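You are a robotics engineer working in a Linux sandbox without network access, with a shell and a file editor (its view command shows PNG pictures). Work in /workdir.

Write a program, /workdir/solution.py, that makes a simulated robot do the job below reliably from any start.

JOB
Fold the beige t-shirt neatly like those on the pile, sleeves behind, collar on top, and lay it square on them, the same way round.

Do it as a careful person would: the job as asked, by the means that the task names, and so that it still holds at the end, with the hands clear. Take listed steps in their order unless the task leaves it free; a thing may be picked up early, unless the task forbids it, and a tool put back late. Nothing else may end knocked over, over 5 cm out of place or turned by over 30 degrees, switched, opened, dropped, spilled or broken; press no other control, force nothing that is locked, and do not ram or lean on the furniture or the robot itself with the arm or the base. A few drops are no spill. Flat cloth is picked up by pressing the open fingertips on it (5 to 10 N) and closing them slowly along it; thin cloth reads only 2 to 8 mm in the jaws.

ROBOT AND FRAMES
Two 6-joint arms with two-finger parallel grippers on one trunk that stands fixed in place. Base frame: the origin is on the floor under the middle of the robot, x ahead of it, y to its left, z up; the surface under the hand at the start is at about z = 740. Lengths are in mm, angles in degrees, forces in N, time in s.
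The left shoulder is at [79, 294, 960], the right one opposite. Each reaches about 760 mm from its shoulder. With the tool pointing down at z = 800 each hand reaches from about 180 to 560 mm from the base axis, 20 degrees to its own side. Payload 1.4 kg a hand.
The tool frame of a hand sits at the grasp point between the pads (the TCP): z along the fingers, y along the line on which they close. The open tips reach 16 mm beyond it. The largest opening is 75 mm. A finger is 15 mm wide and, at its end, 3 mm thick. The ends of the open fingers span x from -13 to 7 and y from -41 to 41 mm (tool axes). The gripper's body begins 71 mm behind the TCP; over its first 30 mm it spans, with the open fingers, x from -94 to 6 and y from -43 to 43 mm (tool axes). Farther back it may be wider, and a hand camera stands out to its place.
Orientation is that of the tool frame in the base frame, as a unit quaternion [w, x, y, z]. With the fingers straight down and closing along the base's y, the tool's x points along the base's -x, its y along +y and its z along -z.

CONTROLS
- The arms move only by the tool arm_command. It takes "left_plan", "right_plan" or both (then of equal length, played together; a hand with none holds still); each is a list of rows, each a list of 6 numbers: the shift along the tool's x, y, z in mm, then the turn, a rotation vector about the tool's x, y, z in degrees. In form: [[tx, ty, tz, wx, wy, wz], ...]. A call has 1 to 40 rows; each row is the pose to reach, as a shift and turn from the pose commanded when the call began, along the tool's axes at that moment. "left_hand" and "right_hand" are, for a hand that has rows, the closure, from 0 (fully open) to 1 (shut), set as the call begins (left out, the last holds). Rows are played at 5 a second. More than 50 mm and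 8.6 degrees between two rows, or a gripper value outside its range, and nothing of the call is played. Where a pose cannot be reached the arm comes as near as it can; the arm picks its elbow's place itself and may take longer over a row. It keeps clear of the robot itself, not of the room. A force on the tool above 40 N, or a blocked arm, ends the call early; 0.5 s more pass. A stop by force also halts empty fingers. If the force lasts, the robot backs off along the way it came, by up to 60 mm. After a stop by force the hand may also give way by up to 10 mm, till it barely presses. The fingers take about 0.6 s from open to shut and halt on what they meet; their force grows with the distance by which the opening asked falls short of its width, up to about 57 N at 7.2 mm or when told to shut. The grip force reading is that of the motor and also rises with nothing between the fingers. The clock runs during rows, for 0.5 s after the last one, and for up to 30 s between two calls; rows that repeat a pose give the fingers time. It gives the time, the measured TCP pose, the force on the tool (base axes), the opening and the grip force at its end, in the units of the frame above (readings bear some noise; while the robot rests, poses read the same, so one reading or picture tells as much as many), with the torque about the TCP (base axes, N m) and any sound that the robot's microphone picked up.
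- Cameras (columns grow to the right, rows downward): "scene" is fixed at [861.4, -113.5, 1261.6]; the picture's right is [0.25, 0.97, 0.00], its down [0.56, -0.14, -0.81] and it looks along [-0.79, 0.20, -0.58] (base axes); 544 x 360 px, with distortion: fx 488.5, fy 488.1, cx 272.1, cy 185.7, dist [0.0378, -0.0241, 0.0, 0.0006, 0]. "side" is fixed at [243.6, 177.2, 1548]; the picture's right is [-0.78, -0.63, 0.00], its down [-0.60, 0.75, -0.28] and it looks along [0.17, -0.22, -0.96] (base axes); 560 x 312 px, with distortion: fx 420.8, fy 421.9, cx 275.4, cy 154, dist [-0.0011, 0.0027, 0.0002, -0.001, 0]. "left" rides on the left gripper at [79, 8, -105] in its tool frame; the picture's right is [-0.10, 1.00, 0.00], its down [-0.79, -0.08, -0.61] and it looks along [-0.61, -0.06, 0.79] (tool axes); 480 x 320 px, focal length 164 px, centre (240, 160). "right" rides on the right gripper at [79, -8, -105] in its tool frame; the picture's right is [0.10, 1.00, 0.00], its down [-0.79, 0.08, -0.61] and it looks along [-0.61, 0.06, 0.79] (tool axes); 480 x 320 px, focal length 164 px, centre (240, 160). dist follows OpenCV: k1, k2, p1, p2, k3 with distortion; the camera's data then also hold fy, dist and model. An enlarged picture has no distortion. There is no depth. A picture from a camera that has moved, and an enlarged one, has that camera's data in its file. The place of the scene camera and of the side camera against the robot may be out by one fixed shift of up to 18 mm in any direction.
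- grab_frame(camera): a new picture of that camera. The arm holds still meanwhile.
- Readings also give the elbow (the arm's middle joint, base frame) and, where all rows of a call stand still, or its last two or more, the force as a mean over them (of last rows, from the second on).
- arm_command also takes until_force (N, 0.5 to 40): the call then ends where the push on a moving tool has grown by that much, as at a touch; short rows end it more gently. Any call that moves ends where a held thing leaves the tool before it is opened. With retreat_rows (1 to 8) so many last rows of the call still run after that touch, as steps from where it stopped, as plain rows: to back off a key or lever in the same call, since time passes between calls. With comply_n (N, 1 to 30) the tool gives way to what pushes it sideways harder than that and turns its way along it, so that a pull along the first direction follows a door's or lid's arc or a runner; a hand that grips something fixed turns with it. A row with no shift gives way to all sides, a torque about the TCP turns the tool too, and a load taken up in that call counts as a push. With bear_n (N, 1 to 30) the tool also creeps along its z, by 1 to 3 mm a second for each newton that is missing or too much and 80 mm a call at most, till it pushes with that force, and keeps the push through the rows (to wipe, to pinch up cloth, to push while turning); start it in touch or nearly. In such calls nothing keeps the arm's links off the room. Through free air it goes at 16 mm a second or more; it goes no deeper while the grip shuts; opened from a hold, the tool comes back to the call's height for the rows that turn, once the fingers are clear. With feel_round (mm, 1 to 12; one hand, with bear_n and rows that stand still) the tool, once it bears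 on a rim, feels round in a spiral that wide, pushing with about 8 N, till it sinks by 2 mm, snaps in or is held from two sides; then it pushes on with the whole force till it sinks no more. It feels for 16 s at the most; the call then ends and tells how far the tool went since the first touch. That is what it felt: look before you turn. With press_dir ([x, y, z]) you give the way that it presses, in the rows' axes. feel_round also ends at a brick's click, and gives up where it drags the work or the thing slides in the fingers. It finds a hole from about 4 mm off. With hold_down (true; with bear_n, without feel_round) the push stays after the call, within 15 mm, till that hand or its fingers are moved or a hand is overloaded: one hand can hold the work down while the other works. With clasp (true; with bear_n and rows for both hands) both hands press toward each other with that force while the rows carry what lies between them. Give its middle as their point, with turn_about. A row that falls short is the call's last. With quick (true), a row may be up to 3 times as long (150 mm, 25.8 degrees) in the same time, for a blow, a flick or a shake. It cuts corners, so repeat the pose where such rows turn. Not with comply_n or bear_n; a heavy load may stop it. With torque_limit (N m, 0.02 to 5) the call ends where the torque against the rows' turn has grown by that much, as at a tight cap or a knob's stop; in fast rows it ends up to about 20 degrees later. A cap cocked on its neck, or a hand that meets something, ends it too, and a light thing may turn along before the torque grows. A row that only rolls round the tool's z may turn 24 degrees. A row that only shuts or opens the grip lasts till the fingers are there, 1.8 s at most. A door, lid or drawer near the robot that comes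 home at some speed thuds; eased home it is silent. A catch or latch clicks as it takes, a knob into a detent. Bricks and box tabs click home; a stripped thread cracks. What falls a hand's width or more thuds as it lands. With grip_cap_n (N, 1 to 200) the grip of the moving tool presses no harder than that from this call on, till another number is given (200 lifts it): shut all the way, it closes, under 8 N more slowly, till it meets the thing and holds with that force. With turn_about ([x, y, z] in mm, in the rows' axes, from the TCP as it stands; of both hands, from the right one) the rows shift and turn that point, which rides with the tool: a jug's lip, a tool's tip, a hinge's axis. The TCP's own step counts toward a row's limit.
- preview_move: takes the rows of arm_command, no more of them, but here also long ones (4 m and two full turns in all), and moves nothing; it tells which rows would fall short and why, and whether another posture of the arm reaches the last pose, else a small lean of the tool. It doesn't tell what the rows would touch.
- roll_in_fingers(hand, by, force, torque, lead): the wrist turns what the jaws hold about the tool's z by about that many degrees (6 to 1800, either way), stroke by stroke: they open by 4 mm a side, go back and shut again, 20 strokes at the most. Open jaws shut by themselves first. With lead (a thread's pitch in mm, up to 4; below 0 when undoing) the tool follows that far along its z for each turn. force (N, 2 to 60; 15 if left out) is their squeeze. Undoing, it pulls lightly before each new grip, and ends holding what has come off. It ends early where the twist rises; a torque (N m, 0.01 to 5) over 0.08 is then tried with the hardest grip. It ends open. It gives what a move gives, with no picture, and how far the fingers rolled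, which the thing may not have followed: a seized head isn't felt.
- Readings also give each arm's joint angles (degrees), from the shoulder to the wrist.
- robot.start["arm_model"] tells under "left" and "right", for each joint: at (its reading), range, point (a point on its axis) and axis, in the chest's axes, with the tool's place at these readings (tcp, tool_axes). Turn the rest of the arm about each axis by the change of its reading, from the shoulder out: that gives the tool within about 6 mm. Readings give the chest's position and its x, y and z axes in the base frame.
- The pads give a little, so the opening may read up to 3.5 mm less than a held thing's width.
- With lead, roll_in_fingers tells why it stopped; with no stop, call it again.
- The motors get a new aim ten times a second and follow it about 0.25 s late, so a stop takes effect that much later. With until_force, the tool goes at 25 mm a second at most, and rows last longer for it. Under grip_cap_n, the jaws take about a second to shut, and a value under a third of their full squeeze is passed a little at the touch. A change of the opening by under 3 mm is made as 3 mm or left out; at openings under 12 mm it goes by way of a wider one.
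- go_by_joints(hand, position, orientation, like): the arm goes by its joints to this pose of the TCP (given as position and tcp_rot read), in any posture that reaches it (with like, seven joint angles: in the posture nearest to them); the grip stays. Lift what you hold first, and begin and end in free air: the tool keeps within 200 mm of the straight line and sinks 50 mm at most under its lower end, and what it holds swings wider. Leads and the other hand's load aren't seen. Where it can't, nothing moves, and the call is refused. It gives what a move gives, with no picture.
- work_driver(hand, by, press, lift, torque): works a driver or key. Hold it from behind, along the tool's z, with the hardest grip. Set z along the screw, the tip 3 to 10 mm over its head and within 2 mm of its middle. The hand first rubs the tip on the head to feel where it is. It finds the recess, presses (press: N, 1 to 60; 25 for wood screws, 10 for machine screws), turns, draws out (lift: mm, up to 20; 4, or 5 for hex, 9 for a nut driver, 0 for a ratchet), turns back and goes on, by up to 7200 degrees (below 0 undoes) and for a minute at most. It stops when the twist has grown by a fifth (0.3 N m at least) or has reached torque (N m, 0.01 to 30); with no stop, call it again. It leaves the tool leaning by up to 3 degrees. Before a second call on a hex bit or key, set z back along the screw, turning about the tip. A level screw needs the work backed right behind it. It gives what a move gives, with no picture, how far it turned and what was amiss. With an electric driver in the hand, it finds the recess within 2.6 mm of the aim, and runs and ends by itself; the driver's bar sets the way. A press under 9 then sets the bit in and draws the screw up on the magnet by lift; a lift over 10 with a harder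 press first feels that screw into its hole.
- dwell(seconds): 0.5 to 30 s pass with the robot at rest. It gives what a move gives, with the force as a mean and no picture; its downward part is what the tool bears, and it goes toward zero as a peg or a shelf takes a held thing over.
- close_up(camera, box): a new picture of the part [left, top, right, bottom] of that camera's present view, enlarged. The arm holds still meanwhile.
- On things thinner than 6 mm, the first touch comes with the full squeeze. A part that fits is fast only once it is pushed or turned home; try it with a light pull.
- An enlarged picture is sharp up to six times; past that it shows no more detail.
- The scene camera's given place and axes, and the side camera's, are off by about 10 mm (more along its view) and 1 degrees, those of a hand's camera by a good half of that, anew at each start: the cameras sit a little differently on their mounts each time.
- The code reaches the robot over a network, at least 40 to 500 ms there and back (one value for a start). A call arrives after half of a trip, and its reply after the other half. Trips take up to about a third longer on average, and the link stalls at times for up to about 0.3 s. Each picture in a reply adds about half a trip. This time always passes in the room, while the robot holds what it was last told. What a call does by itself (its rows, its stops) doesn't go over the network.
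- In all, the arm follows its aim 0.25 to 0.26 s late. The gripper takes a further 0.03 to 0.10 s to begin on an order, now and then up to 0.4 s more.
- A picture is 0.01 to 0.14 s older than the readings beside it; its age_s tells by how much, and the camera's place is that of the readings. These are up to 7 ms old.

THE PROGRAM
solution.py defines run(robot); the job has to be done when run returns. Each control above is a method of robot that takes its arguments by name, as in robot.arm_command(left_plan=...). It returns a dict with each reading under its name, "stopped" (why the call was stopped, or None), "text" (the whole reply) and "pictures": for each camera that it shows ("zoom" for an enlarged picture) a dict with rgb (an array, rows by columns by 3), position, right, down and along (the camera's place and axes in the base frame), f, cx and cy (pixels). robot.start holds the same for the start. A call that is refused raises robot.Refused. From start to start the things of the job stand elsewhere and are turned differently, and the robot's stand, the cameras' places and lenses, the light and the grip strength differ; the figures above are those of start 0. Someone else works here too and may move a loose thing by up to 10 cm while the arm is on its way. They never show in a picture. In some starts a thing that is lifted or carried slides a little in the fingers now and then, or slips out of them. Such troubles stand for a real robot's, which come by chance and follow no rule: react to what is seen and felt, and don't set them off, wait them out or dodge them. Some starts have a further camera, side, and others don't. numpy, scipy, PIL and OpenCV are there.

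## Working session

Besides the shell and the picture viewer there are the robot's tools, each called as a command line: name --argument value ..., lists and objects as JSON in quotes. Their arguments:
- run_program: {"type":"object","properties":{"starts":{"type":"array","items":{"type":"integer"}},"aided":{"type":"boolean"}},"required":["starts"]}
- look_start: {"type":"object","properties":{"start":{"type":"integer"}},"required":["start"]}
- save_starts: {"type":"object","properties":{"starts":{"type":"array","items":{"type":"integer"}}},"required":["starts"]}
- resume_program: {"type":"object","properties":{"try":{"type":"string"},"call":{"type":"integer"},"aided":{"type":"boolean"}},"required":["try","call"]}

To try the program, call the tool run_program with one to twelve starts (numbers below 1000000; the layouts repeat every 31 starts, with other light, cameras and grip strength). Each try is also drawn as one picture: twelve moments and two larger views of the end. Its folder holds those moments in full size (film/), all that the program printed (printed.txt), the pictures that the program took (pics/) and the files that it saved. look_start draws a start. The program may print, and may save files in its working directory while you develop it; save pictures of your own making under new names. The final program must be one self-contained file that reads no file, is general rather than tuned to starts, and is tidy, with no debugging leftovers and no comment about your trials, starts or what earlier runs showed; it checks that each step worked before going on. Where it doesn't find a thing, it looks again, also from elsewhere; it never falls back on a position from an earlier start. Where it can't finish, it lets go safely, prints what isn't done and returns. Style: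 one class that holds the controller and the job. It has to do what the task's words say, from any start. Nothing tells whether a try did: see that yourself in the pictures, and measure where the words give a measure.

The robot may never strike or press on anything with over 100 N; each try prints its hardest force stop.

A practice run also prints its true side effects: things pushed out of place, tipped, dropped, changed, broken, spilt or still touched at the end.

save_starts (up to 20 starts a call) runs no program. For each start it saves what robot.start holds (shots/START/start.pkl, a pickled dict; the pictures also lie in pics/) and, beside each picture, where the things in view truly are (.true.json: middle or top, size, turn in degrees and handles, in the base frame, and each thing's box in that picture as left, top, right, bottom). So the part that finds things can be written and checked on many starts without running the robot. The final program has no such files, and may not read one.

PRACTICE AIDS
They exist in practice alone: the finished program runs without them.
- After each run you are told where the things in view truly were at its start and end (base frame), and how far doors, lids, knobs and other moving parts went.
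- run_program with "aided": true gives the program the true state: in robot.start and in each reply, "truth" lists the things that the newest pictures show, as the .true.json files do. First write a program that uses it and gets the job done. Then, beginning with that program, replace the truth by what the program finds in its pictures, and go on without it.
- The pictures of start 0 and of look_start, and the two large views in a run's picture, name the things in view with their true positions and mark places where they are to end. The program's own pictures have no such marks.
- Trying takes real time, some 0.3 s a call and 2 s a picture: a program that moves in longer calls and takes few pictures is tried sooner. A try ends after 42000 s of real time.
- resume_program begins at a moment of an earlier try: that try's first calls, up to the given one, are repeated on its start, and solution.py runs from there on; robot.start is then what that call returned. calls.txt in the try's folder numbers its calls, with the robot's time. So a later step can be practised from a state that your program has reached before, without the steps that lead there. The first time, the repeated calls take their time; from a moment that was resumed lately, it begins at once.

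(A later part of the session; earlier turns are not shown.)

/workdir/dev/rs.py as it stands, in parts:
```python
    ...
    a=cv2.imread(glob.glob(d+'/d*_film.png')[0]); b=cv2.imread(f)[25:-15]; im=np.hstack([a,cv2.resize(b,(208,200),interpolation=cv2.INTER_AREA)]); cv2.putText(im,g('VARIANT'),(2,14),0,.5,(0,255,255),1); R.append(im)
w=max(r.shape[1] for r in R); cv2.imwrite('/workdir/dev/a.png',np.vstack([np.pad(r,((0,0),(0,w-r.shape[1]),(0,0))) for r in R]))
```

```bash
cd /workdir; cat dev/grid.py; cat dev/e27b.py; cat dev/film.py
```

```text
# grid.py run scale tags starts : one column a start, one row a tag
import sys,glob,cv2,numpy as np
run,sc,tags,starts=int(sys.argv[1]),float(sys.argv[2]),sys.argv[3].split(','),sys.argv[4].split(',')
rows=[]
for t in tags:
    ims=[]
    for k in starts:
        f=sorted(glob.glob(f'/workdir/runs/{run:03d}_start{k}/d*_{t}.png')); im=cv2.imread(f[-1]) if f else np.zeros((20,20,3),np.uint8)
        im=cv2.resize(im,None,fx=sc,fy=sc,interpolation=cv2.INTER_AREA); cv2.putText(im,k,(2,12),0,.45,(0,255,255),1); ims.append(im)
    rows.append(ims)
w=max(i.shape[1] for r in rows for i in r)+2
cv2.imwrite('/workdir/dev/'+(sys.argv[5] if len(sys.argv)>5 else 'a')+'.png',np.vstack([np.hstack([np.pad(i,((0,max(j.shape[0] for j in r)-i.shape[0]+2),(0,w-i.shape[1]),(0,0))) for i in r]) for r in rows]))
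STARTS=[106,109,20,17,30,26,0,103,110,102,101,15]
class Exp(Dev):
    def turn_over(b,edge):
        F=Film(b); flip(b,edge,F,cuts=(4,6),**b.var); del F.shots[2:]; F.done(); b.park(['left']); return True
def run(robot):
    b=Exp(robot); i=STARTS.index(which(robot)); b.var=dict(shift=[-18,-28][i%2],rise=[55,80][(i//2)%2]); b.note('VARIANT',which(robot),*b.var.values())
    try: b.work(); b.mark('end')
    except Exception as e:
        import traceback; b.note(traceback.format_exc())
def zoom_fixed(b,cam,pts):
    c=b.robot.start['pictures'].get(cam) or b.robot.grab_frame(camera=cam)['pictures'][cam]; p,R=b.camera_of(c); px=b.pixels(c,(pts-p)@R.T); H,W=c['rgb'].shape[:2]
    m=(px.min(0)+px.max(0))/2; h=max(np.ptp(px[:,0])/W,np.ptp(px[:,1])/H)*np.array([W,H])/2; lo=np.clip(m-h,0,[W,H]-2*h); hi=lo+2*h
    return b.robot.close_up(camera=cam,box=[int(lo[0]),int(lo[1]),int(hi[0]),int(hi[1])])['pictures']['zoom']['rgb']
class Film:
    def __init__(s,b,left=True):
        s.b=b; s.shots=[]; P=b.pile; s.box=np.array([place(P,u,v,h) for u in(200,430) for v in(-110,120) for h in(20,150)]); s.cams={}; s.left=left
    def shot(s):
        b=s.b; out=[]
        for cam in s.cams_used:
            if cam=='left': im=_zoom(b,'left',s.box)[1]['rgb'][::-1,::-1]
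            else:
                if cam not in s.cams: s.cams[cam]=b.robot.grab_frame(camera=cam)['pictures'][cam]
                b.robot.start.setdefault('pictures',{})[cam]=s.cams[cam]; im=zoom_fixed(b,cam,s.box)
            out.append(cv2.resize(im,(300,200),interpolation=cv2.INTER_AREA))
        s.shots.append(np.vstack(out))
    cams_used=('left',)
    def done(s):
        s.b.save('film',np.hstack(s.shots))
def flip(b,edge,F=None,shift=-10,high=25,lean=33,far=-74,end=-63,rise=107,cuts=(4,6,8)):
    height=PILE_TOP+high; spot=place(edge,shift,-4.5,6); taut=place(b.pile,FOLDED_MIDDLE+shift,far,height+1); slack=place(b.pile,FOLDED_MIDDLE+shift,end,height)
    tilt,yaw=b.turning_grip((spot,edge[2]),(taut,b.pile[2]),lean); goal={'right':(spot,tool(edge[2],tilt,-10))}
    b.hover(goal,44,(120,70,45)); b.pinch(goal,44,heading(edge[2]-90),least=2.0); start,way=b.pose('right')[0],[]
    for angle in np.linspace(0,np.pi,11)[1:]:
        share=(1-np.cos(angle))/2
        way.append(b.leaning(start+(taut-start)*share+rise*np.sin(angle)*Z,edge[2]+(yaw-edge[2])*share,tilt,(lean+10)*share**2-10))
    way.append(b.leaning(slack,yaw,tilt,lean)); cuts=[0,*cuts,11] if F else [0,11]
    for a,c in zip(cuts,cuts[1:]):
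        b.carry({'right':way[a:c]})
        if F and a==0 and 'left' in F.cams_used: c0=place(b.pile,315,0); p0=np.array([270,max(c0[1]+340,-10),860]); b.go({'left':(p0,tool(np.degrees(np.arctan2(*(c0-p0)[1::-1])),25))},opening=OPEN)
        if F and c<11: F.shot()
    b.note('put',local(b.pile,b.pose('right')[0]),b.pose('right')[0][2]-TABLE,b.opening('right'),tilt)
    b.release(['right'],heading(b.pile[2]-90),26,40); b.go({'right':(b.aim('right')[0]+50*Z,tool(b.pile[2]))},opening=OPEN)

def pats(b): b.pat("right",[place(b.pile,FOLDED_MIDDLE+u,v,PILE_TOP+14) for u,v in ((0,-50),(-72,-50),(-72,50),(0,50),(66,50),(66,-50))])
def verdict(b):
    try: b.note(b.inspect())
    except RuntimeError as e: b.note(e)
    b.finish()
```

```bash
cd /workdir; ls runs/036_start106; python3 - <<'E'
import glob,cv2,numpy as np
S=[106,109,20,17,30,26,0,103,110,102,101,15]
rows=[]
for r in range(4):
    ims=[]
    for i in range(r,12,4):
        f=sorted(glob.glob(f'runs/036_start{S[i]}/d*_final.png')); im=cv2.imread(f[-1]); im=cv2.resize(im,(400,int(400*im.shape[0]/im.shape[1])),interpolation=cv2.INTER_AREA)
        cv2.putText(im,f"{S[i]} s{[-18,-28][i%2]} r{[55,80][(i//2)%2]}",(2,14),0,.5,(0,255,255),1); ims.append(im)
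    rows.append(np.vstack(ims))
cv2.imwrite('dev/a.png',np.hstack(rows)); print(np.hstack(rows).shape)
E
```

```text
calls.txt
d01_top_half.png
d02_top_left.png
d03_top_drawn.png
d04_film.png
d05_final.png
film
film.png
log.txt
pics
printed.txt
solution.py
state.pkl
(1281, 1600, 3)
```

View /workdir/dev/a.png

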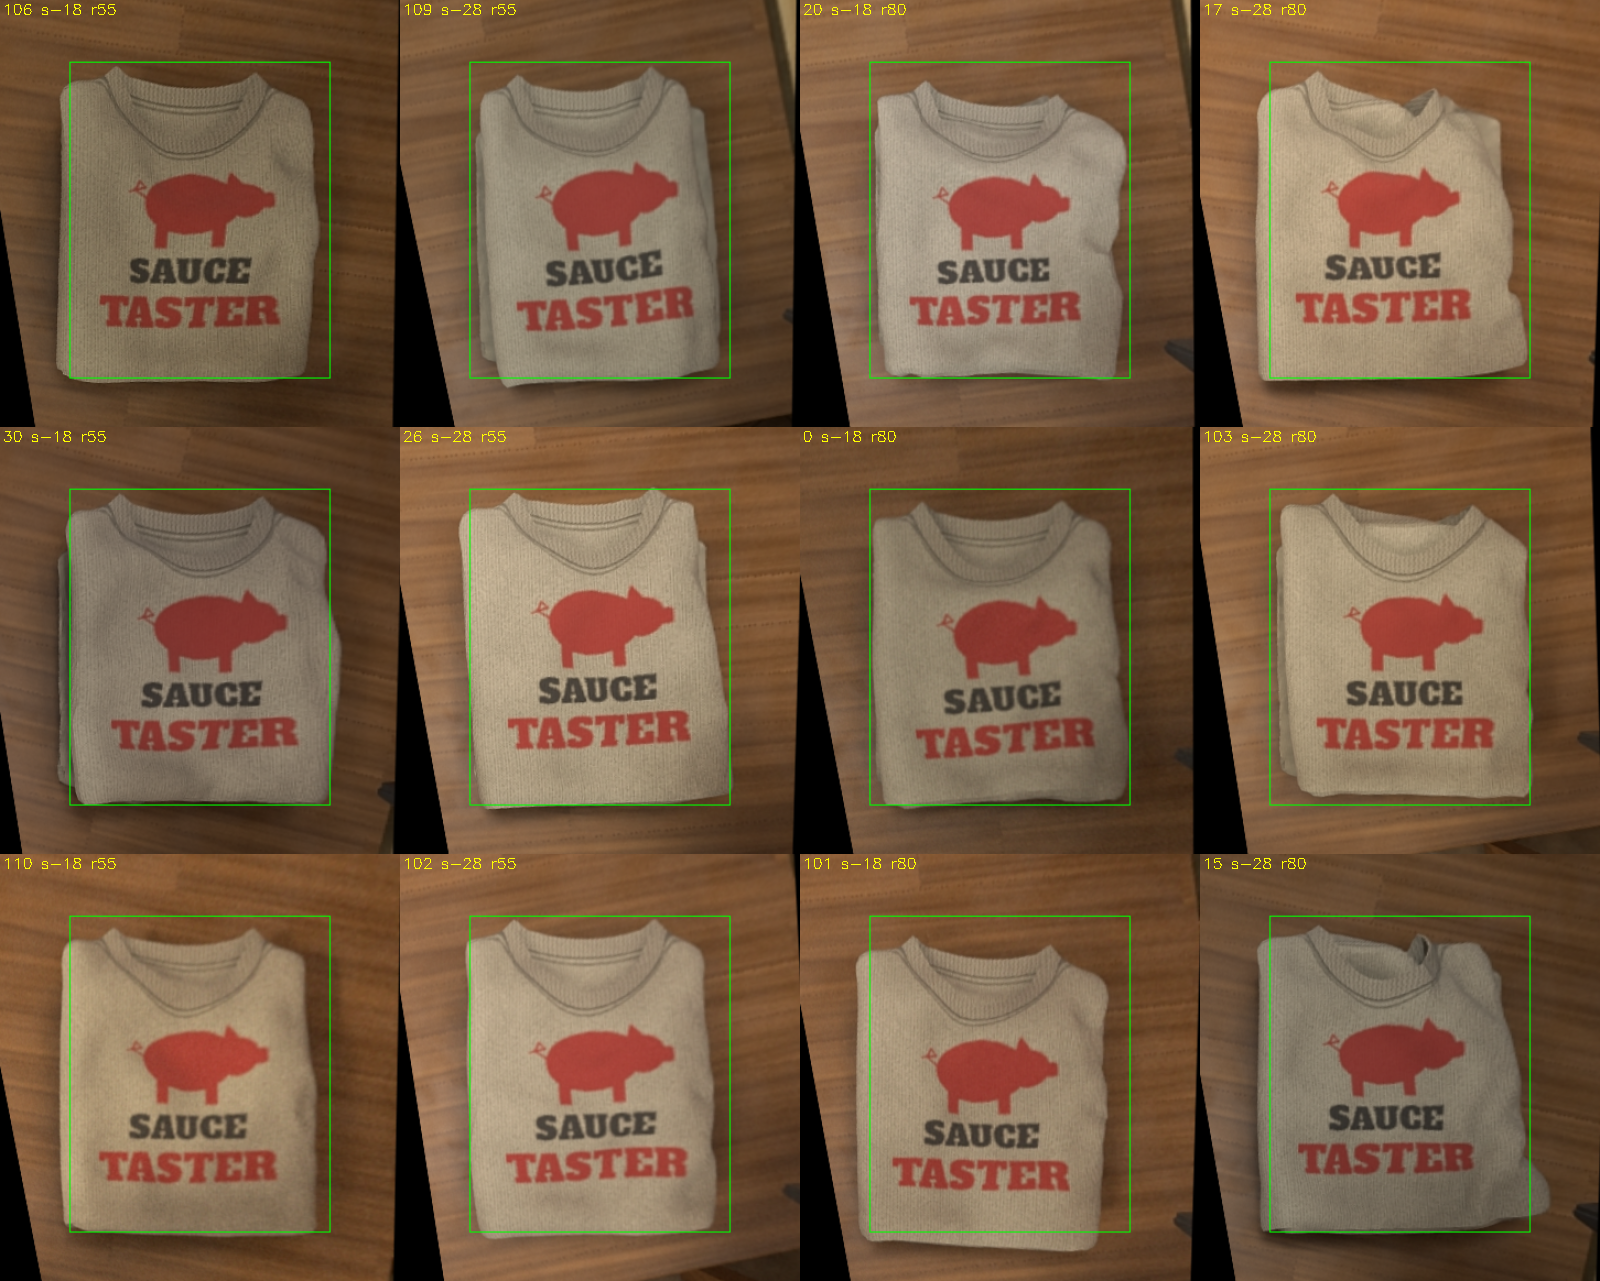

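```bash
cd /workdir; for s in 106 30 110 109 26 102 20 0 101 17 103 15; do echo "== $s"; grep -iE "pile|stack|fold" runs/036_start$s/log.txt | tail -4 | cut -c1-260; done | head -80; python3 dev/grid.py 36 0.6 film 106,30,110 a >/dev/null; cp dev/a.png dev/a1.png; python3 dev/grid.py 36 0.6 film 109,26,102 b; python3 -c "
import cv2,numpy as np
cv2.imwrite('dev/a.png',np.vstack([cv2.imread('dev/a1.png'),cv2.imread('dev/b.png')]))"
```

```text
== 106
[62 t=111] pile [ 179.3 -563.2   23.9   93.5   92.8   93.5   92.7  229.3] 500
[115 t=219] pile [ 179.7 -564.1   24.1   93.5   92.9   93.5   92.8  229.1] 496
[149 t=292] ONPILE [[-116, -75], [92, -86], [103, 100], [-115, 100], [108, 3]] 35.0
[153 t=300] VERDICT Done: the shirt lies folded on the pile; its edges are within 8 mm of the pile's, its collar within 8 mm of the middle.
== 30
[62 t=92] pile [ 225.1 -618.3   30.2   93.8   93.5   93.8   93.5  227.5] 380
[115 t=181] pile [ 224.5 -617.7   30.1   93.8   93.4   93.7   93.4  228. ] 356
[149 t=243] ONPILE [[-117, -91], [94, -89], [103, 93], [-118, 86], [105, 2]] 33.0
[153 t=249] VERDICT Done: the shirt lies folded on the pile; its edges are within 10 mm of the pile's, its collar within 2 mm of the middle.
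== 110
[62 t=98] pile [ 184.6 -466.1   26.6   93.5   92.5   93.5   92.5  229.5] 443
[115 t=197] pile [ 184.  -464.2   26.3   93.4   92.6   93.4   92.4  229.1] 416
[149 t=262] ONPILE [[-118, -82], [95, -83], [105, 98], [-111, 102], [107, 7]] 32.0
[153 t=268] VERDICT Done: the shirt lies folded on the pile; its edges are within 8 mm of the pile's, its collar within 8 mm of the middle.
== 109
[115 t=213] pile [ 214.1 -365.8    4.8   93.4   92.2   93.4   91.9  229.1] 363
[135 t=253] PILEAT [[553.0, -350.0]]
[149 t=285] ONPILE [[-116, -73], [103, -64], [108, 84], [-119, 89], [105, 4]] 40.0
[153 t=293] VERDICT Done: the shirt lies folded on the pile; its edges are within 6 mm of the pile's, its collar within 2 mm of the middle.
== 26
[62 t=110] pile [ 139.9 -437.9   10.1   93.3   92.5   93.3   92.2  228.4] 517
[115 t=218] pile [ 140.1 -440.2   10.5   93.3   92.4   93.4   92.3  228.7] 496
[149 t=288] ONPILE [[-110, -95], [108, -70], [103, 103], [-119, 89], [113, 8]] 34.0
[153 t=296] VERDICT Done: the shirt lies folded on the pile; its edges are within 8 mm of the pile's, its collar within 6 mm of the middle.
== 102
[62 t=106] pile [ 112.2 -418.     4.8   93.3   92.    93.2   91.9  225.4] 451
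[115 t=218] pile [ 112.3 -411.9    3.8   93.3   92.    93.3   92.1  227.8] 437
[149 t=292] ONPILE [[-117, -79], [99, -75], [99, 97], [-124, 86], [105, 7]] 35.0
[153 t=300] VERDICT Done: the shirt lies folded on the pile; its edges are within 12 mm of the pile's, its collar within 4 mm of the middle.
== 20
[62 t=94] pile [ 118.2 -343.8    5.5   93.6   92.4   93.6   92.4  234.7] 429
[115 t=189] pile [ 119.9 -355.1    7.1   93.3   91.8   93.4   91.8  234.4] 386
[149 t=254] ONPILE [[-125, -75], [79, -86], [97, 93], [-118, 90], [93, 2]] 40.0
[153 t=260] VERDICT Done: the shirt lies folded on the pile; its edges are within 8 mm of the pile's, its collar within 6 mm of the middle.
== 0
[62 t=92] pile [ 179.6 -371.7    9.4   93.5   92.7   93.5   92.4  228.7] 440
[115 t=181] pile [ 179.3 -371.5    9.4   93.4   92.7   93.5   92.5  229.2] 450
[149 t=244] ONPILE [[-114, -80], [99, -79], [101, 93], [-115, 89], [104, 3]] 33.0
[153 t=251] VERDICT Done: the shirt lies folded on the pile; its edges are within 6 mm of the pile's, its collar within 2 mm of the middle.
== 101
[62 t=99] pile [ 133.2 -434.3    8.1   93.5   92.6   93.5   92.4  230.7] 417
[115 t=200] pile [ 134.4 -437.6    8.5   93.6   92.7   93.6   92.7  230.3] 329
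[149 t=266] ONPILE [[-126, -73], [86, -82], [97, 107], [-121, 99], [102, 8]] 31.0
[153 t=273] VERDICT Done: the shirt lies folded on the pile; its edges are within 16 mm of the pile's, its collar within 12 mm of the middle.
== 17
[62 t=93] pile [ 185.4 -460.9   25.7   93.2   92.    93.3   91.9  230.3] 500
[115 t=192] pile [ 184.9 -460.2   25.6   93.2   92.    93.3   91.9  230.2] 505
[149 t=254] ONPILE [[-109, -88], [76, -56], [106, 97], [-118, 104], [97, 9]] 35.0
[153 t=260] VERDICT Done: the shirt lies folded on the pile; its edges are within 10 mm of the pile's, its collar within 14 mm of the middle.
== 103
[62 t=94] pile [ 120.3 -407.8    7.6   93.5   92.1   93.4   92.3  228.9] 376
[115 t=189] pile [ 119.5 -400.1    6.6   93.3   92.3   93.4   92.1  229.2] 405
[149 t=252] ONPILE [[-113, -92], [79, -83], [107, 90], [-110, 80], [102, -1]] 38.0
[153 t=259] VERDICT Done: the shirt lies folded on the pile; its edges are within 4 mm of the pile's, its collar within 2 mm of the middle.
== 15
[62 t=93] pile [ 217.6 -539.7   28.4   93.6   92.9   93.6   92.9  229.8] 452
[115 t=183] pile [ 217.6 -539.6   28.4   93.6   92.9   93.5   92.9  229.7] 486
[149 t=247] ONPILE [[-105, -102], [101, -61], [104, 103], [-117, 101], [97, 6]] 36.0
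[153 t=252] VERDICT Done: the shirt lies folded on the pile; its edges are within 10 mm of the pile's, its collar within 12 mm of the middle.
```

```bash
cd /workdir; cat dev/job.py
```

```text
    # Looking at the work

    def view_pile(self, pile, height, yaws):
        target = place(pile, PILE_MIDDLE + 10, 0, height)
        return self.look("right", [self.viewpoint("right", target, pile[2] + yaw, 340) for yaw in yaws])

    def pattern(self, view, height, margin):
        """The pile's top as seen from straight above, in 2 mm cells, with its colours freed of the light."""
        us, vs = np.arange(215 - margin, 385 + margin, 2.0), np.arange(-76 - margin, 76 + margin, 2.0)
        colours = self.sample(view, view["rgb"], level_grid(self.pile, us, vs, height))
        red, green, _ = cv2.split(np.log(np.float32(colours) + 8))
        return cv2.GaussianBlur(2 * red - 3 * green, (0, 0), 1.5)

    def find_pile(self):
        """Sets the pile's frame, the one that the folded shirt is to have on it, and notes how its top looks."""
        self.pile = None
        for spots in PILE_LOOKOUTS:
            views = self.look("right", [(np.array([x, y, 1000.0]), tool(yaw)) for x, y, yaw in spots])
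            guess = self.search(views, FOLDED, range(-88, 90, 8), PILE_TOP - 6, self.shirt)
            views = self.view_pile(guess, PILE_TOP, (90, 0, -90))
            pile, count = self.fit_shape(views, guess, [30, 30, 10, 1, 1, 1, 1, 3], (10, PILE_TOP - 6))
            self.note("pile", pile, count) #D
            if count > 170:
                self.pile = np.r_[place(pile, (pile[BOTTOM] - FOLDED[-1]) / 2 + 18, 0)[:2], pile[2], FOLDED]
                self.pile_pattern = self.pattern(views[-1], PILE_TOP, 0)
                self.views["pile"] = views #D
                return
        raise RuntimeError("the pile of folded shirts was not found")

    def locate(self, views, guess, keep):
        """Moves and turns a shape to where most of the cloth's edge lies on the kept part of its outline."""
        cell, rim = 4.0, 28
        us, vs = np.arange(-200, 650, cell), np.arange(-500, 500, cell)
        grid = mesh(us, vs).reshape(-1, 2)
        gap = shape_gap(np.r_[0, 0, 0, guess[3:]], grid)
        worth = np.float32((np.exp(-(gap / 6) ** 2) - 0.3 * (gap < -15)) * keep(*grid.T)).reshape(len(us), len(vs))
        points = np.concatenate([self.edge_points(view, 5)[0] for view in views])
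        bins = [np.r_[marks, marks[-1] + cell] - cell / 2 for marks in (us, vs)]
        best_score, best = -np.inf, guess
        for yaw in guess[2] + np.arange(-18, 19, 3):
            frame = np.r_[(place(guess, CHEST, 0) - CHEST * heading(yaw))[:2], yaw]
            seen = np.histogram2d(*local(frame, points).T, bins=bins)[0]
            score = cv2.matchTemplate(np.pad(np.float32(seen > 0), rim), worth, cv2.TM_CCORR)
            if score.max() > best_score:
                shift = (np.array(np.unravel_index(score.argmax(), score.shape)) - rim) * cell
                best_score, best = score.max(), np.r_[place(frame, *shift)[:2], yaw, guess[3:]]
        return best

    def refit(self, views, keep, heights, least):
        """Finds the shirt anew by the kept part of its outline; tells whether enough of its edge was seen."""
        spread = np.r_[12, 12, 2.5, 15 * (self.shirt[3:BOTTOM] < 200), 20 * (self.shirt[BOTTOM] > 0)]
        shape, count = self.fit_shape(views, self.locate(views, self.shirt, keep), spread, heights, keep)
        self.note("refit", shape, count) #D
        if count >= least:
            self.shirt = shape
        return count >= least

    def survey(self, hands=HANDS):
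        """Finds the shirt anew from above, by all of its outline that the folded hem does not hide."""
        middle, views = place(self.shirt, (max(self.shirt[BOTTOM], 0) + NECK) / 2, 0), []
        for yaw, distance in ((90, 370), (30, 400), (-30, 330)):
            for hand in hands:
                pose = self.viewpoint(hand, middle + SIDE[hand] * 25 * Y, self.shirt[2] - SIDE[hand] * yaw, distance)
                views += self.look(hand, [pose])
                self.park([hand])
            if self.refit(views, lambda u, v: (u < 365) | (np.abs(v) > 185) | (np.abs(v + 10) < 60), (3, 10), 130):
                self.picture("left" if self.shirt[5] < 200 else "half", views) #D
                return views
        raise RuntimeError("the shirt has lost its shape")

    def cuff_pose(self, hand, spot):
        axes = self.steepest(hand, spot, self.shirt[2] + SIDE[hand] * 25)
        if axes is None:
            raise RuntimeError(f"the {hand} cuff is out of reach")
        return spot, axes

    def find_cuff(self, hand):
        """The place by the cuff's outer corner where it is to be pinched, or None."""
        mirror = np.array([1, SIDE[hand]])
        spot, axes = self.cuff_pose(hand, place(self.shirt, *CUFF_GRIP * mirror))
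        views = self.look(hand, [(spot + 100 * Z, axes)])
        us, vs = (np.arange(middle - 80, middle + 80) for middle in CUFF * mirror)
        points = np.argwhere(self.cloth_patch(views, self.shirt, us, vs, 3)) + [us[0], vs[0]]
        if len(points) < 500:
            return None
        outward = [0.23, 0.97] * mirror
        reach = points @ outward
        shift = points[reach > reach.max() - 3].mean(0) + 3 * outward - CUFF * mirror
        self.note("cuff", shift, len(points)) #D
        return place(self.shirt, *CUFF_GRIP * mirror + shift) if np.abs(shift).max() < 60 else None

    def find_left_edge(self):
        """A frame on the middle of the shirt's left edge where it lies beside the pile, or None."""
        us, vs, target = np.arange(130, 540.0), np.arange(150, 400.0), place(self.pile, FOLDED_MIDDLE, 255)
        for yaw, distance in ((90, 320), (60, 380)):
            views = self.look("right", [self.viewpoint("right", target, self.pile[2] + yaw, distance)])
            cloth = self.cloth_patch(views, self.pile, us, vs, 10)
            rows = np.nonzero(cloth[:, 40:].sum(1) > 15)[0][25:-35]
            self.save("top_drawn", self.mosaic(views, self.pile[:3], np.arange(480, 160, -1), np.arange(340, 140, -1), 10)) #D
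            if len(rows) > 100:
                edge = vs[::-1][cloth[:, ::-1].argmax(1)]
                slope, offset = np.polyfit(us[rows] - FOLDED_MIDDLE, edge[rows], 1)
                near = np.median(us[cloth.argmax(0)][np.abs(vs - offset + 50) < 25])
                far = np.median(us[::-1][cloth[::-1].argmax(0)][np.abs(vs - offset + 35) < 20])
                u = 0.7 * (near + 117) + 0.3 * (far - 121)
                v = np.median(edge[np.abs(us - u) < 20])
                self.note("left edge", u, v, "near far", near, far, "yaw", np.degrees(slope)) #D
                return np.r_[place(self.pile, u, v)[:2], self.pile[2] + np.degrees(slope)]
        return None

    # Handling cloth

    def lag(self, hand):
        """How far, on the level, friction has left the hand from its aim."""
        return (self.read_pose(hand)[0] - self.sent[hand][0]) * [1, 1, 0]

    def hover(self, goals, opening, rises):
        self.follow({h: [(tip + rise * Z, axes) for rise in rises] for h, (tip, axes) in goals.items()},
                    opening=opening)

    def pinch(self, goals, opening, inward, least=THIN_HOLD):
        """From a hover, presses the open fingertips on the cloth and shuts them; tells whether all of them hold it.

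        A hand whose hold is too thin tries again a little farther inward.
        """
        for force in (9, 10, 11):
            if any(np.linalg.norm((self.pose(h)[0] - tip)[:2]) > 30 for h, (tip, _) in goals.items()):
                return False
            down = {h: self.nominal(h, (tip - self.lag(h), axes)) for h, (tip, axes) in goals.items()}
            self.play({h: [(pose[0] + 14 * Z, pose[1]), pose, self.pressed(h, pose, force)]
                       for h, pose in down.items()}, step=16)
            self.note("pressed", {h: (self.pose(h)[0] - goals[h][0], self.reading[h + "_ft_force"]) for h in goals}) #D
            self.grip(goals, 0, hold=2)
            self.note("shut", {h: (self.pose(h)[0] - goals[h][0], self.opening(h)) for h in goals}) #D
            goals = {h: (tip + 5 * inward, axes) for h, (tip, axes) in goals.items() if self.opening(h) < least}
            if not goals:
                return True
            self.hover(goals, None, (8,))
            self.hover(goals, opening, (32,))
        return False

    def carry(self, ways, step=25.0):
        """Moves hands that hold cloth; tells whether they got there with it."""
        return self.follow(ways, step=step) and all(self.opening(h) > NO_HOLD for h in ways)

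    def release(self, hands, onward, opening, stroke):
        """Lets go, strokes the pinched edge flat in the onward direction and lifts the hands off."""
        ends = {h: self.aim(h) for h in hands}

        def moved(width, ahead, rise):
            return {h: (tip + ahead * onward + (rise + abs(axes[2, 1]) * width / 2) * Z, axes)
                    for h, (tip, axes) in ends.items()}
        self.go(moved(16, 0, 0), opening=16, hold=1)
        self.go(moved(opening, stroke, 0), opening=opening, step=12)
        self.go(moved(opening, stroke + 12, 90), step=30)

    def pat(self, hand, spots):
        """Presses the open fingertips lightly on each spot within reach, to flatten the folds there."""
        way = []
        for tip in spots:
            out = tip - self.base[hand]
            axes = self.steepest(hand, tip, np.degrees(np.arctan2(out[1], out[0])))
            if axes is not None:
                way += [(tip + rise * Z, axes) for rise in (65, 20, 5, -8, -8, 20, 65)]
        if way and not self.follow({hand: way}, opening=50, step=30):
            tip, axes = self.pose(hand)
            self.go({hand: (tip + 70 * Z, axes)})

    def take_cuff(self, hand):
        """Pinches a sleeve's cuff and gives the place."""
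        for _ in range(3):
            cuff = self.find_cuff(hand)
            if cuff is not None:
                goal = {hand: self.cuff_pose(hand, cuff)}
                self.hover(goal, 36, (60, 32))
                if self.pinch(goal, 36, heading(self.shirt[2] - SIDE[hand] * 90)):
                    return cuff
                self.hover(goal, OPEN, (100,))
            self.park([hand])
            self.survey()
        raise RuntimeError(f"the {hand} cuff could not be picked up")

    def hem_grip(self, hand):
        """The outermost place on the hem where the hand can press, as (inset, v, yaw, tilt)."""
        self.go({hand: self.over(hand, 90, 130, 170, -80, 0)})
        for inset in range(9, 70, 10):
            for v in range(152, 70, -13):
                for yaw, tilt in ((-90, 10), (-90, -10), (-75, -20), (-60, -25)):
                    pose = self.over(hand, inset, v, 3, yaw, tilt)
                    if self.reaches(hand, pose) and self.can_press(hand, pose):
                        return inset, v, yaw, tilt
        raise RuntimeError("the hem is out of reach")

    def take_hem(self):
        """Pinches and lifts both corners of the hem, and gives the hands' grips."""
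        for _ in range(3):
            grips = {hand: self.hem_grip(hand) for hand in HANDS[::-1]}
            self.note("hem grips", grips) #D
            goals = {h: self.over(h, inset, v, 2, yaw, tilt) for h, (inset, v, yaw, tilt) in grips.items()}
            lifts = {h: [(tip + 25 * Z, axes), (tip + 90 * Z + 15 * X, axes)] for h, (tip, axes) in goals.items()}
            self.follow({h: [lifts[h][-1], (tip + 32 * Z, axes)] for h, (tip, axes) in goals.items()}, opening=36)
            views = [self.snap(h) for h in HANDS]
            in_place = min(self.agreement(view, 6) for view in views) > 0.4
            self.note("hover", [self.agreement(v, 6) * 100 for v in views], {h: self.pose(h)[0] - goals[h][0] for h in HANDS}) #D
            self.views.setdefault("hover", []).extend(views) #D
            if in_place and self.pinch(goals, 36, heading(self.shirt[2])) and self.carry(lifts):
                return grips
            self.hover(goals, None, (15,))
            self.hover(goals, 36, (15, 15, 60, 130))
            self.park()
            self.survey()
        raise RuntimeError("the hem could not be picked up")

    @staticmethod
    def hem_at(grips, frame, u, height):
        """Both hands' poses that hold the hem across a frame."""
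        return {h: (place(frame, u, SIDE[h] * grips[h][1], height), tool(frame[2] - SIDE[h] * 90, 5)) for h in HANDS}

    def carry_hem(self, stops):
        if not self.carry({h: [stop[h] for stop in stops] for h in HANDS}):
            raise RuntimeError("the hem slipped from the fingers")

    def leaning(self, tip, yaw, tilt, lean):
        """The right hand's pose with as much of a lean as its wrist allows."""
        while lean > -40 and not self.reaches("right", (tip, tool(yaw, tilt, lean))):
            lean -= 2.5
        return tip, tool(yaw, tilt, lean)

    def turning_grip(self, start, goal, lean):
        """The tilt, and the yaw at the goal, with which the right hand gets from one (point, yaw) to the other."""
        for tilt, twist in [(tilt, 0) for tilt in range(15, 40, 3)] + [(39, twist) for twist in (4, 8, 12, 16)]:
            if (self.reaches("right", (start[0] - 12 * Z, tool(start[1], tilt, -10)))
                    and self.reaches("right", (goal[0], tool(goal[1] - twist, tilt, lean)))):
                break
        return tilt, goal[1] - twist

    # The job

    def run_up(self):
        """The u in the pile's frame from which the shirt's chest, drawn by the cuff, comes in square."""
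        return FOLDED_MIDDLE - 1.4 * (self.shirt[2] - self.pile[2])

    def folding_frame(self):
        """Where the shirt is best folded: level with the pile, and with room between them for the sleeve."""
        u, v = local(self.shirt, place(self.pile, self.run_up(), 0))
        aside = max(0, v + 395)
        chest = np.clip(u + (aside - v) * np.tan(np.radians(self.shirt[2] - self.pile[2])), 158, CHEST)
        return np.r_[place(self.shirt, chest - CHEST, aside)[:2], self.shirt[2]]

    def fold_hem_up(self):
        """Lifts the hem till the shirt has slid level with the pile, then lays it over to just below the collar."""
        grips = self.take_hem()
        frame, lift = self.folding_frame(), 200
        near = next((u for u in range(176, 260, 12) if all(
            self.can_play(h, [self.nominal(h, self.hem_at(grips, frame, u - 10, height)[h]) for height in (280, 130)])
            for h in HANDS)), 260)
        radius = HEM_FOLD - max(grip[0] for grip in grips.values()) - 16
        self.note("line", local(self.shirt, frame[:2]), near) #D
        for _ in range(2):
            lifted = {h: (tip, tool(frame[2] + SIDE[h] * grips[h][2], grips[h][3]))
                      for h, (tip, _) in self.hem_at(grips, frame, near, lift).items()}
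            self.carry_hem([lifted, self.hem_at(grips, frame, max(HEM_FOLD + 10, near), radius - 10)])
            self.shirt[:2] = place(frame, 20, 0)[:2]
            if not self.refit([self.snap(h) for h in HANDS], lambda u, v: u > 290, (3,), 50):
                raise RuntimeError("the collar was not seen beyond the lifted hem")
            beyond = local(frame, place(self.shirt, CHEST, 0))[0] - CHEST
            self.note("dragged", beyond, local(frame, place(self.shirt, CHEST, 0))[1], self.shirt[2] - frame[2]) #D
            if beyond < 15:
                break
            lift += 0.85 * beyond
        arc = [(HEM_FOLD + radius * np.sin(angle), radius * np.cos(angle)) for angle in np.radians([20, 40, 60])]
        self.carry_hem([self.hem_at(grips, self.shirt, *stop) for stop in arc + [(HEM_FOLD + radius - 4, 12)]])
        self.note("laid", {h: (local(self.shirt, self.pose(h)[0]), round(self.pose(h)[0][2] - TABLE), self.opening(h)) for h in HANDS}) #D
        self.release(HANDS, heading(self.shirt[2]), 40, 40)
        self.go({h: (self.aim(h)[0] + 60 * Z + 60 * SIDE[h] * Y, self.aim(h)[1]) for h in HANDS}, opening=OPEN)
        self.park(["left"])
        self.shirt[BOTTOM] = expected = HEM_FOLD + 12
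        self.survey()
        if abs(self.shirt[BOTTOM] - expected) > 35:
            raise RuntimeError("the hem did not come to lie below the collar")

    def fold_left_side(self):
        """Takes the left cuff over the back in a low arch, so that the side folds in beside the collar."""
        travel = 2 * (CUFF_GRIP[1] - SIDE_FOLD) - 45
        for _ in range(3):
            cuff = self.take_cuff("left")
            u, v = local(self.shirt, cuff)
            start, goal, way = (cuff, self.aim("left")[1]), self.over("left", u - 6, v - travel, 19, -20), []
            for angle in np.linspace(0, np.pi, 9):
                tip, axes = blend(start, goal, (1 - np.cos(angle)) / 2)
                way.append((tip + 0.2 * travel * np.sin(angle) * Z, axes))
            self.carry({"left": way}, 30)
            self.note("swung", local(self.shirt, self.pose("left")[0]), round(self.pose("left")[0][2] - TABLE), self.opening("left")) #D
            self.release(["left"], heading(self.shirt[2] - 110), 30, 25)
            self.pat("left", [place(self.shirt, u, 25, 10) for u in (290, 232)])
            self.shirt[LEFT] = SIDE_FOLD
            views = self.survey(HANDS[::-1])
            outside = self.top_view(views, self.shirt, np.arange(240, 400, 2.0), np.arange(110, 190, 2.0), 5) > 0
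            if outside.mean() < 0.08:
                return
            self.shirt[LEFT] = UNFOLDED[2:4]
        raise RuntimeError("the left side could not be folded in")

    def draw_onto_pile(self):
        """Draws the shirt by its right cuff till that sleeve lies on the pile and the body square beside it."""
        goal, end = FOLDED_MIDDLE + 18, -32
        for _ in range(3):
            u, v = local(self.pile, self.take_cuff("right"))
            self.note("cuff at", np.array([u, v]), "body at", local(self.pile, place(self.shirt, CHEST, 0)), self.shirt[2] - self.pile[2]) #D
            astray = local(self.pile, place(self.shirt, CHEST, 0))[0] - self.run_up()
            steer = goal - np.clip(1.2 * astray, -100, 100)
            way = [(u + 0.85 * (steer - u), v - 8, 105), (steer, (v + 70) / 2, 160), (goal, end + 105, 190),
                   (goal, end + 55, 163), (goal, end + 20, 109), (goal, end, PILE_TOP + 16)]
            self.carry({"right": [(place(self.pile, *spot), tool(self.pile[2] - 25)) for spot in way]})
            self.note("drawn", local(self.pile, self.pose("right")[0]), self.opening("right")) #D
            over_pile = local(self.pile, self.pose("right")[0])[1] < end + 60
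            self.release(["right"], heading(self.pile[2] - 110), 30, 25)
            edge = self.find_left_edge() if over_pile else None
            if edge is not None:
                return edge
            self.park()
            self.survey()
        raise RuntimeError("the shirt could not be drawn to the pile")

    def turn_over(self, edge):
        """Takes the left edge in an arch to the pile's right side; tells whether it got there in the fingers."""
        shift, height, lean = -10, PILE_TOP + 25, 33
        spot = place(edge, shift, -4.5, 6)
        taut = place(self.pile, FOLDED_MIDDLE + shift, -74, height + 1)
        slack = place(self.pile, FOLDED_MIDDLE + shift, -63, height)
        tilt, yaw = self.turning_grip((spot, edge[2]), (taut, self.pile[2]), lean)
        goal = {"right": (spot, tool(edge[2], tilt, -10))}
        self.hover(goal, 44, (120, 70, 45))
        if not self.pinch(goal, 44, heading(edge[2] - 90), least=2.0):
            self.hover(goal, OPEN, (120,))
            return False
        start, way = self.pose("right")[0], []
        for angle in np.linspace(0, np.pi, 11)[1:]:
            share = (1 - np.cos(angle)) / 2
            way.append(self.leaning(start + (taut - start) * share + 107 * np.sin(angle) * Z,
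                                    edge[2] + (yaw - edge[2]) * share, tilt, (lean + 10) * share ** 2 - 10))
        arrived = self.carry({"right": way + [self.leaning(slack, yaw, tilt, lean)]})
        self.note("put", local(self.pile, self.pose("right")[0]), self.pose("right")[0][2] - TABLE, self.opening("right"), tilt, round(self.pile[2] - yaw), np.degrees(np.arcsin(self.pose("right")[1][2, 1]))) #D
        self.release(["right"], heading(self.pile[2] - 90), 26, 40)
        self.go({"right": (self.aim("right")[0] + 50 * Z, tool(self.pile[2]))}, opening=OPEN)
        return arrived

    def turn_onto_pile(self, edge):
        """Turns the body over like a page, to lie face up on the pile, and pats it flat."""
        for _ in range(3):
            edge = None if self.turn_over(edge) else self.find_left_edge()
            if edge is None:
                spots = (0, -50), (-72, -50), (-72, 50), (0, 50), (66, 50), (66, -50)
                self.pat("right", [place(self.pile, FOLDED_MIDDLE + u, v, PILE_TOP + 14) for u, v in spots])
                return
        raise RuntimeError("the shirt could not be turned onto the pile")

    def inspect(self):
        """Checks the shirt on the pile by its outline and against the pile's former top; gives its measures."""
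        pile, self.pile = self.pile, None
        views = self.view_pile(pile, PILE_TOP + 20, (-90,))
        us, vs = np.arange(-165.0, 165), np.arange(-160.0, 160)
        cloth = np.argwhere(self.cloth_patch(views, pile, us + PILE_MIDDLE, vs, PILE_TOP + 15)) + [us[0], vs[0]]
        self.pile = pile
        self.views["result"] = views #D
        if not len(cloth):
            raise RuntimeError("the shirt is not seen on the pile")
        beyond = np.array([-cloth.min(0), cloth.max(0)]) - PILE_SIZE / 2
        top, model = self.pattern(views[0], PILE_TOP + 28, 48), self.pile_pattern
        match = cv2.matchTemplate(top[4:-4, 4:-4], model, cv2.TM_CCOEFF_NORMED)
        u, v = np.unravel_index(match.argmax(), match.shape)
        likeness = min(cv2.matchTemplate(top[u + a:u + a + 38, v + b:v + b + 38], model[a:a + 30, b:b + 30],
                                         cv2.TM_CCOEFF_NORMED).max() for a in (2, 48) for b in (8, 38))
        off_middle = 2 * abs(v - match.shape[1] // 2)
        self.note("RESULT", beyond.ravel(), 2 * u - 40, 2 * v - 40, round(float(likeness), 2) * 100) #D
        flaws = [text for amiss, text in (
            (np.abs(beyond).max() > 25, "the shirt does not lie square on the pile"),
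            (beyond.sum(0).max() > 28, "the shirt is folded larger than those on the pile"),
            (likeness < 0.8, "the shirt's front does not lie flat on top"),
            (off_middle > 25, "the collar is off the middle")) if amiss]
        measures = (f"its edges are within {np.abs(beyond).max():.0f} mm of the pile's, "
                    f"its collar within {max(off_middle, 2)} mm of the middle")
        if flaws:
            raise RuntimeError(f"{'; '.join(flaws)} ({measures})")
        return measures

    def let_go(self):
        """Lays down whatever is held and takes both hands away."""
        self.sent = {h: self.read_pose(h) for h in HANDS}
        holding = {h: self.pose(h) for h in HANDS if self.opening(h) < 10}
        if holding:
            self.go({h: (np.r_[tip[:2], min(tip[2], TABLE + PILE_TOP + 30)], axes)
                     for h, (tip, axes) in holding.items()}, step=25)
        self.grip(HANDS, 40, hold=3)
        poses = {h: self.pose(h) for h in HANDS}
        self.go({h: (np.r_[tip[:2], max(tip[2], TABLE + 160)], axes) for h, (tip, axes) in poses.items()})
        self.park()

    def work(self):
        try:
            self.find_shirt()
            self.find_pile()
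            self.park()
            self.mark("start") #D
            self.fold_hem_up()
            self.mark("half") #D
            self.fold_left_side()
            self.find_pile()
            self.mark("left") #D
            edge = self.draw_onto_pile()
            self.mark("drawn") #D
            self.turn_onto_pile(edge)
            self.mark("turned") #D
            outcome = f"Done: the shirt lies folded on the pile; {self.inspect()}."
        except (RuntimeError, ValueError, self.robot.Refused) as trouble:
            outcome = f"Not done: {trouble}."
        if self.pile is not None: self.finish() #D
        self.let_go()
        print(outcome)
        self.note("VERDICT", outcome) #D
```

```bash
cd /workdir; tail -12 runs/036_start109/log.txt | cut -c1-500; echo; grep -l "" runs/036_start109/*.txt; tail -5 runs/036_start109/printed.txt | cut -c1-400; grep -n "def mark" -A22 dev/hooks.py; grep -n "def finish" -A30 dev/hooks.py
```

```text
[126 t=236] left edge 315.7 230.0 near far 199.0 436.0 yaw -6.695581106598345
[126 t=236] MARK drawn
[128 t=242] pressed {'right': (array([-0.1, -0. ,  3.5]), [-1.8, -0.4, 7.6])}
[129 t=245] shut {'right': (array([ 0.5, -3.1,  3.3]), 3.2)}
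[135 t=253] PILEAT [[553.0, -350.0]]
[137 t=256] put [284.4 -66.9] 66.97532586417242 3.1 18
[144 t=280] MARK turned
[146 t=283] RESULT [ 6.5 -4.5  0.5 -3.5] 14 2 95.0
[149 t=285] TRUTH final hemR,hemL,cuffL,cuffR [[367, 5], [370, -58], [307, 65], [326, -61]] neck [420, 1] top 82.0
[149 t=285] ONPILE [[-116, -73], [103, -64], [108, 84], [-119, 89], [105, 4]] 40.0
[153 t=293] VERDICT Done: the shirt lies folded on the pile; its edges are within 6 mm of the pile's, its collar within 2 mm of the middle.
[153 t=293] MARK end

runs/036_start109/calls.txt
runs/036_start109/log.txt
runs/036_start109/printed.txt
Done: the shirt lies folded on the pile; its edges are within 6 mm of the pile's, its collar within 2 mm of the middle.
46:    def mark(s,tag):
47-        s.marks[tag]=s.state(); s.note('MARK',tag); pickle.dump((s.marks,s.views),open('state.pkl','wb'))
48-    def preset(s):
49-        c=CAL[which(s.robot)]; s.error={h:np.array(e) for h,e in c['error'].items()}; s.mount={h:tuple(map(np.array,m)) for h,m in c['mount'].items()}
50-        s.colours=c['colours']; s.shirt=np.array(c['shirt']); s.go({h:s.parked(h) for h in HANDS})
51-def pick(robot,table,default=None): return table.get(which(robot),default)
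52-def _zoom(s,hand,pts):
53-    v=s.snap(hand); p,R=s.camera(v); px=s.pixels(v,(pts-p)@R.T); lo,hi=np.clip(px.min(0),0,[470,310]),np.clip(px.max(0),10,[480,320])
54-    z=s.robot.close_up(camera=hand,box=[int(lo[0]),int(lo[1]),int(hi[0]),int(hi[1])])['pictures']['zoom']; s.n+=1
55-    return v,z,p,s.camera_of(z)[1]@s.camera_of(v)[1].T@R
56-def _finish(s):
57-    pile=s.shirt=s.pile.copy(); s.pile=None
58-    box=np.array([place(pile,u,v,h) for u in(175,470) for v in(-135,135) for h in(0,75)])
59-    s.go({'right':s.viewpoint('right',place(pile,315,0,60),pile[2]-90,380)},opening=OPEN)
60-    v,z,p,R=_zoom(s,'right',box); s.views['final']=[v]; s.tell('final')
61-    us,vs=np.arange(475,165,-.8),np.arange(145,-145,-.8)
62-    grid=place(pile,0,0,66)+np.dstack(np.meshgrid(us,vs,indexing='ij'))@turn(Z,pile[2]).T[:2]
63-    sp=np.float32(s.pixels(z,(grid-p)@R.T)-.5); im=cv2.remap(z['rgb'],sp[...,0],sp[...,1],cv2.INTER_LINEAR)
64-    cv2.rectangle(im,(int((145-94.5)/.8),int((475-429.5)/.8)),(int((145+94.5)/.8),int((475-200.5)/.8)),(0,255,0),1); s.save('final',im)
65-    s.pile=pile; s.park()
66-Dev.finish=_finish
```

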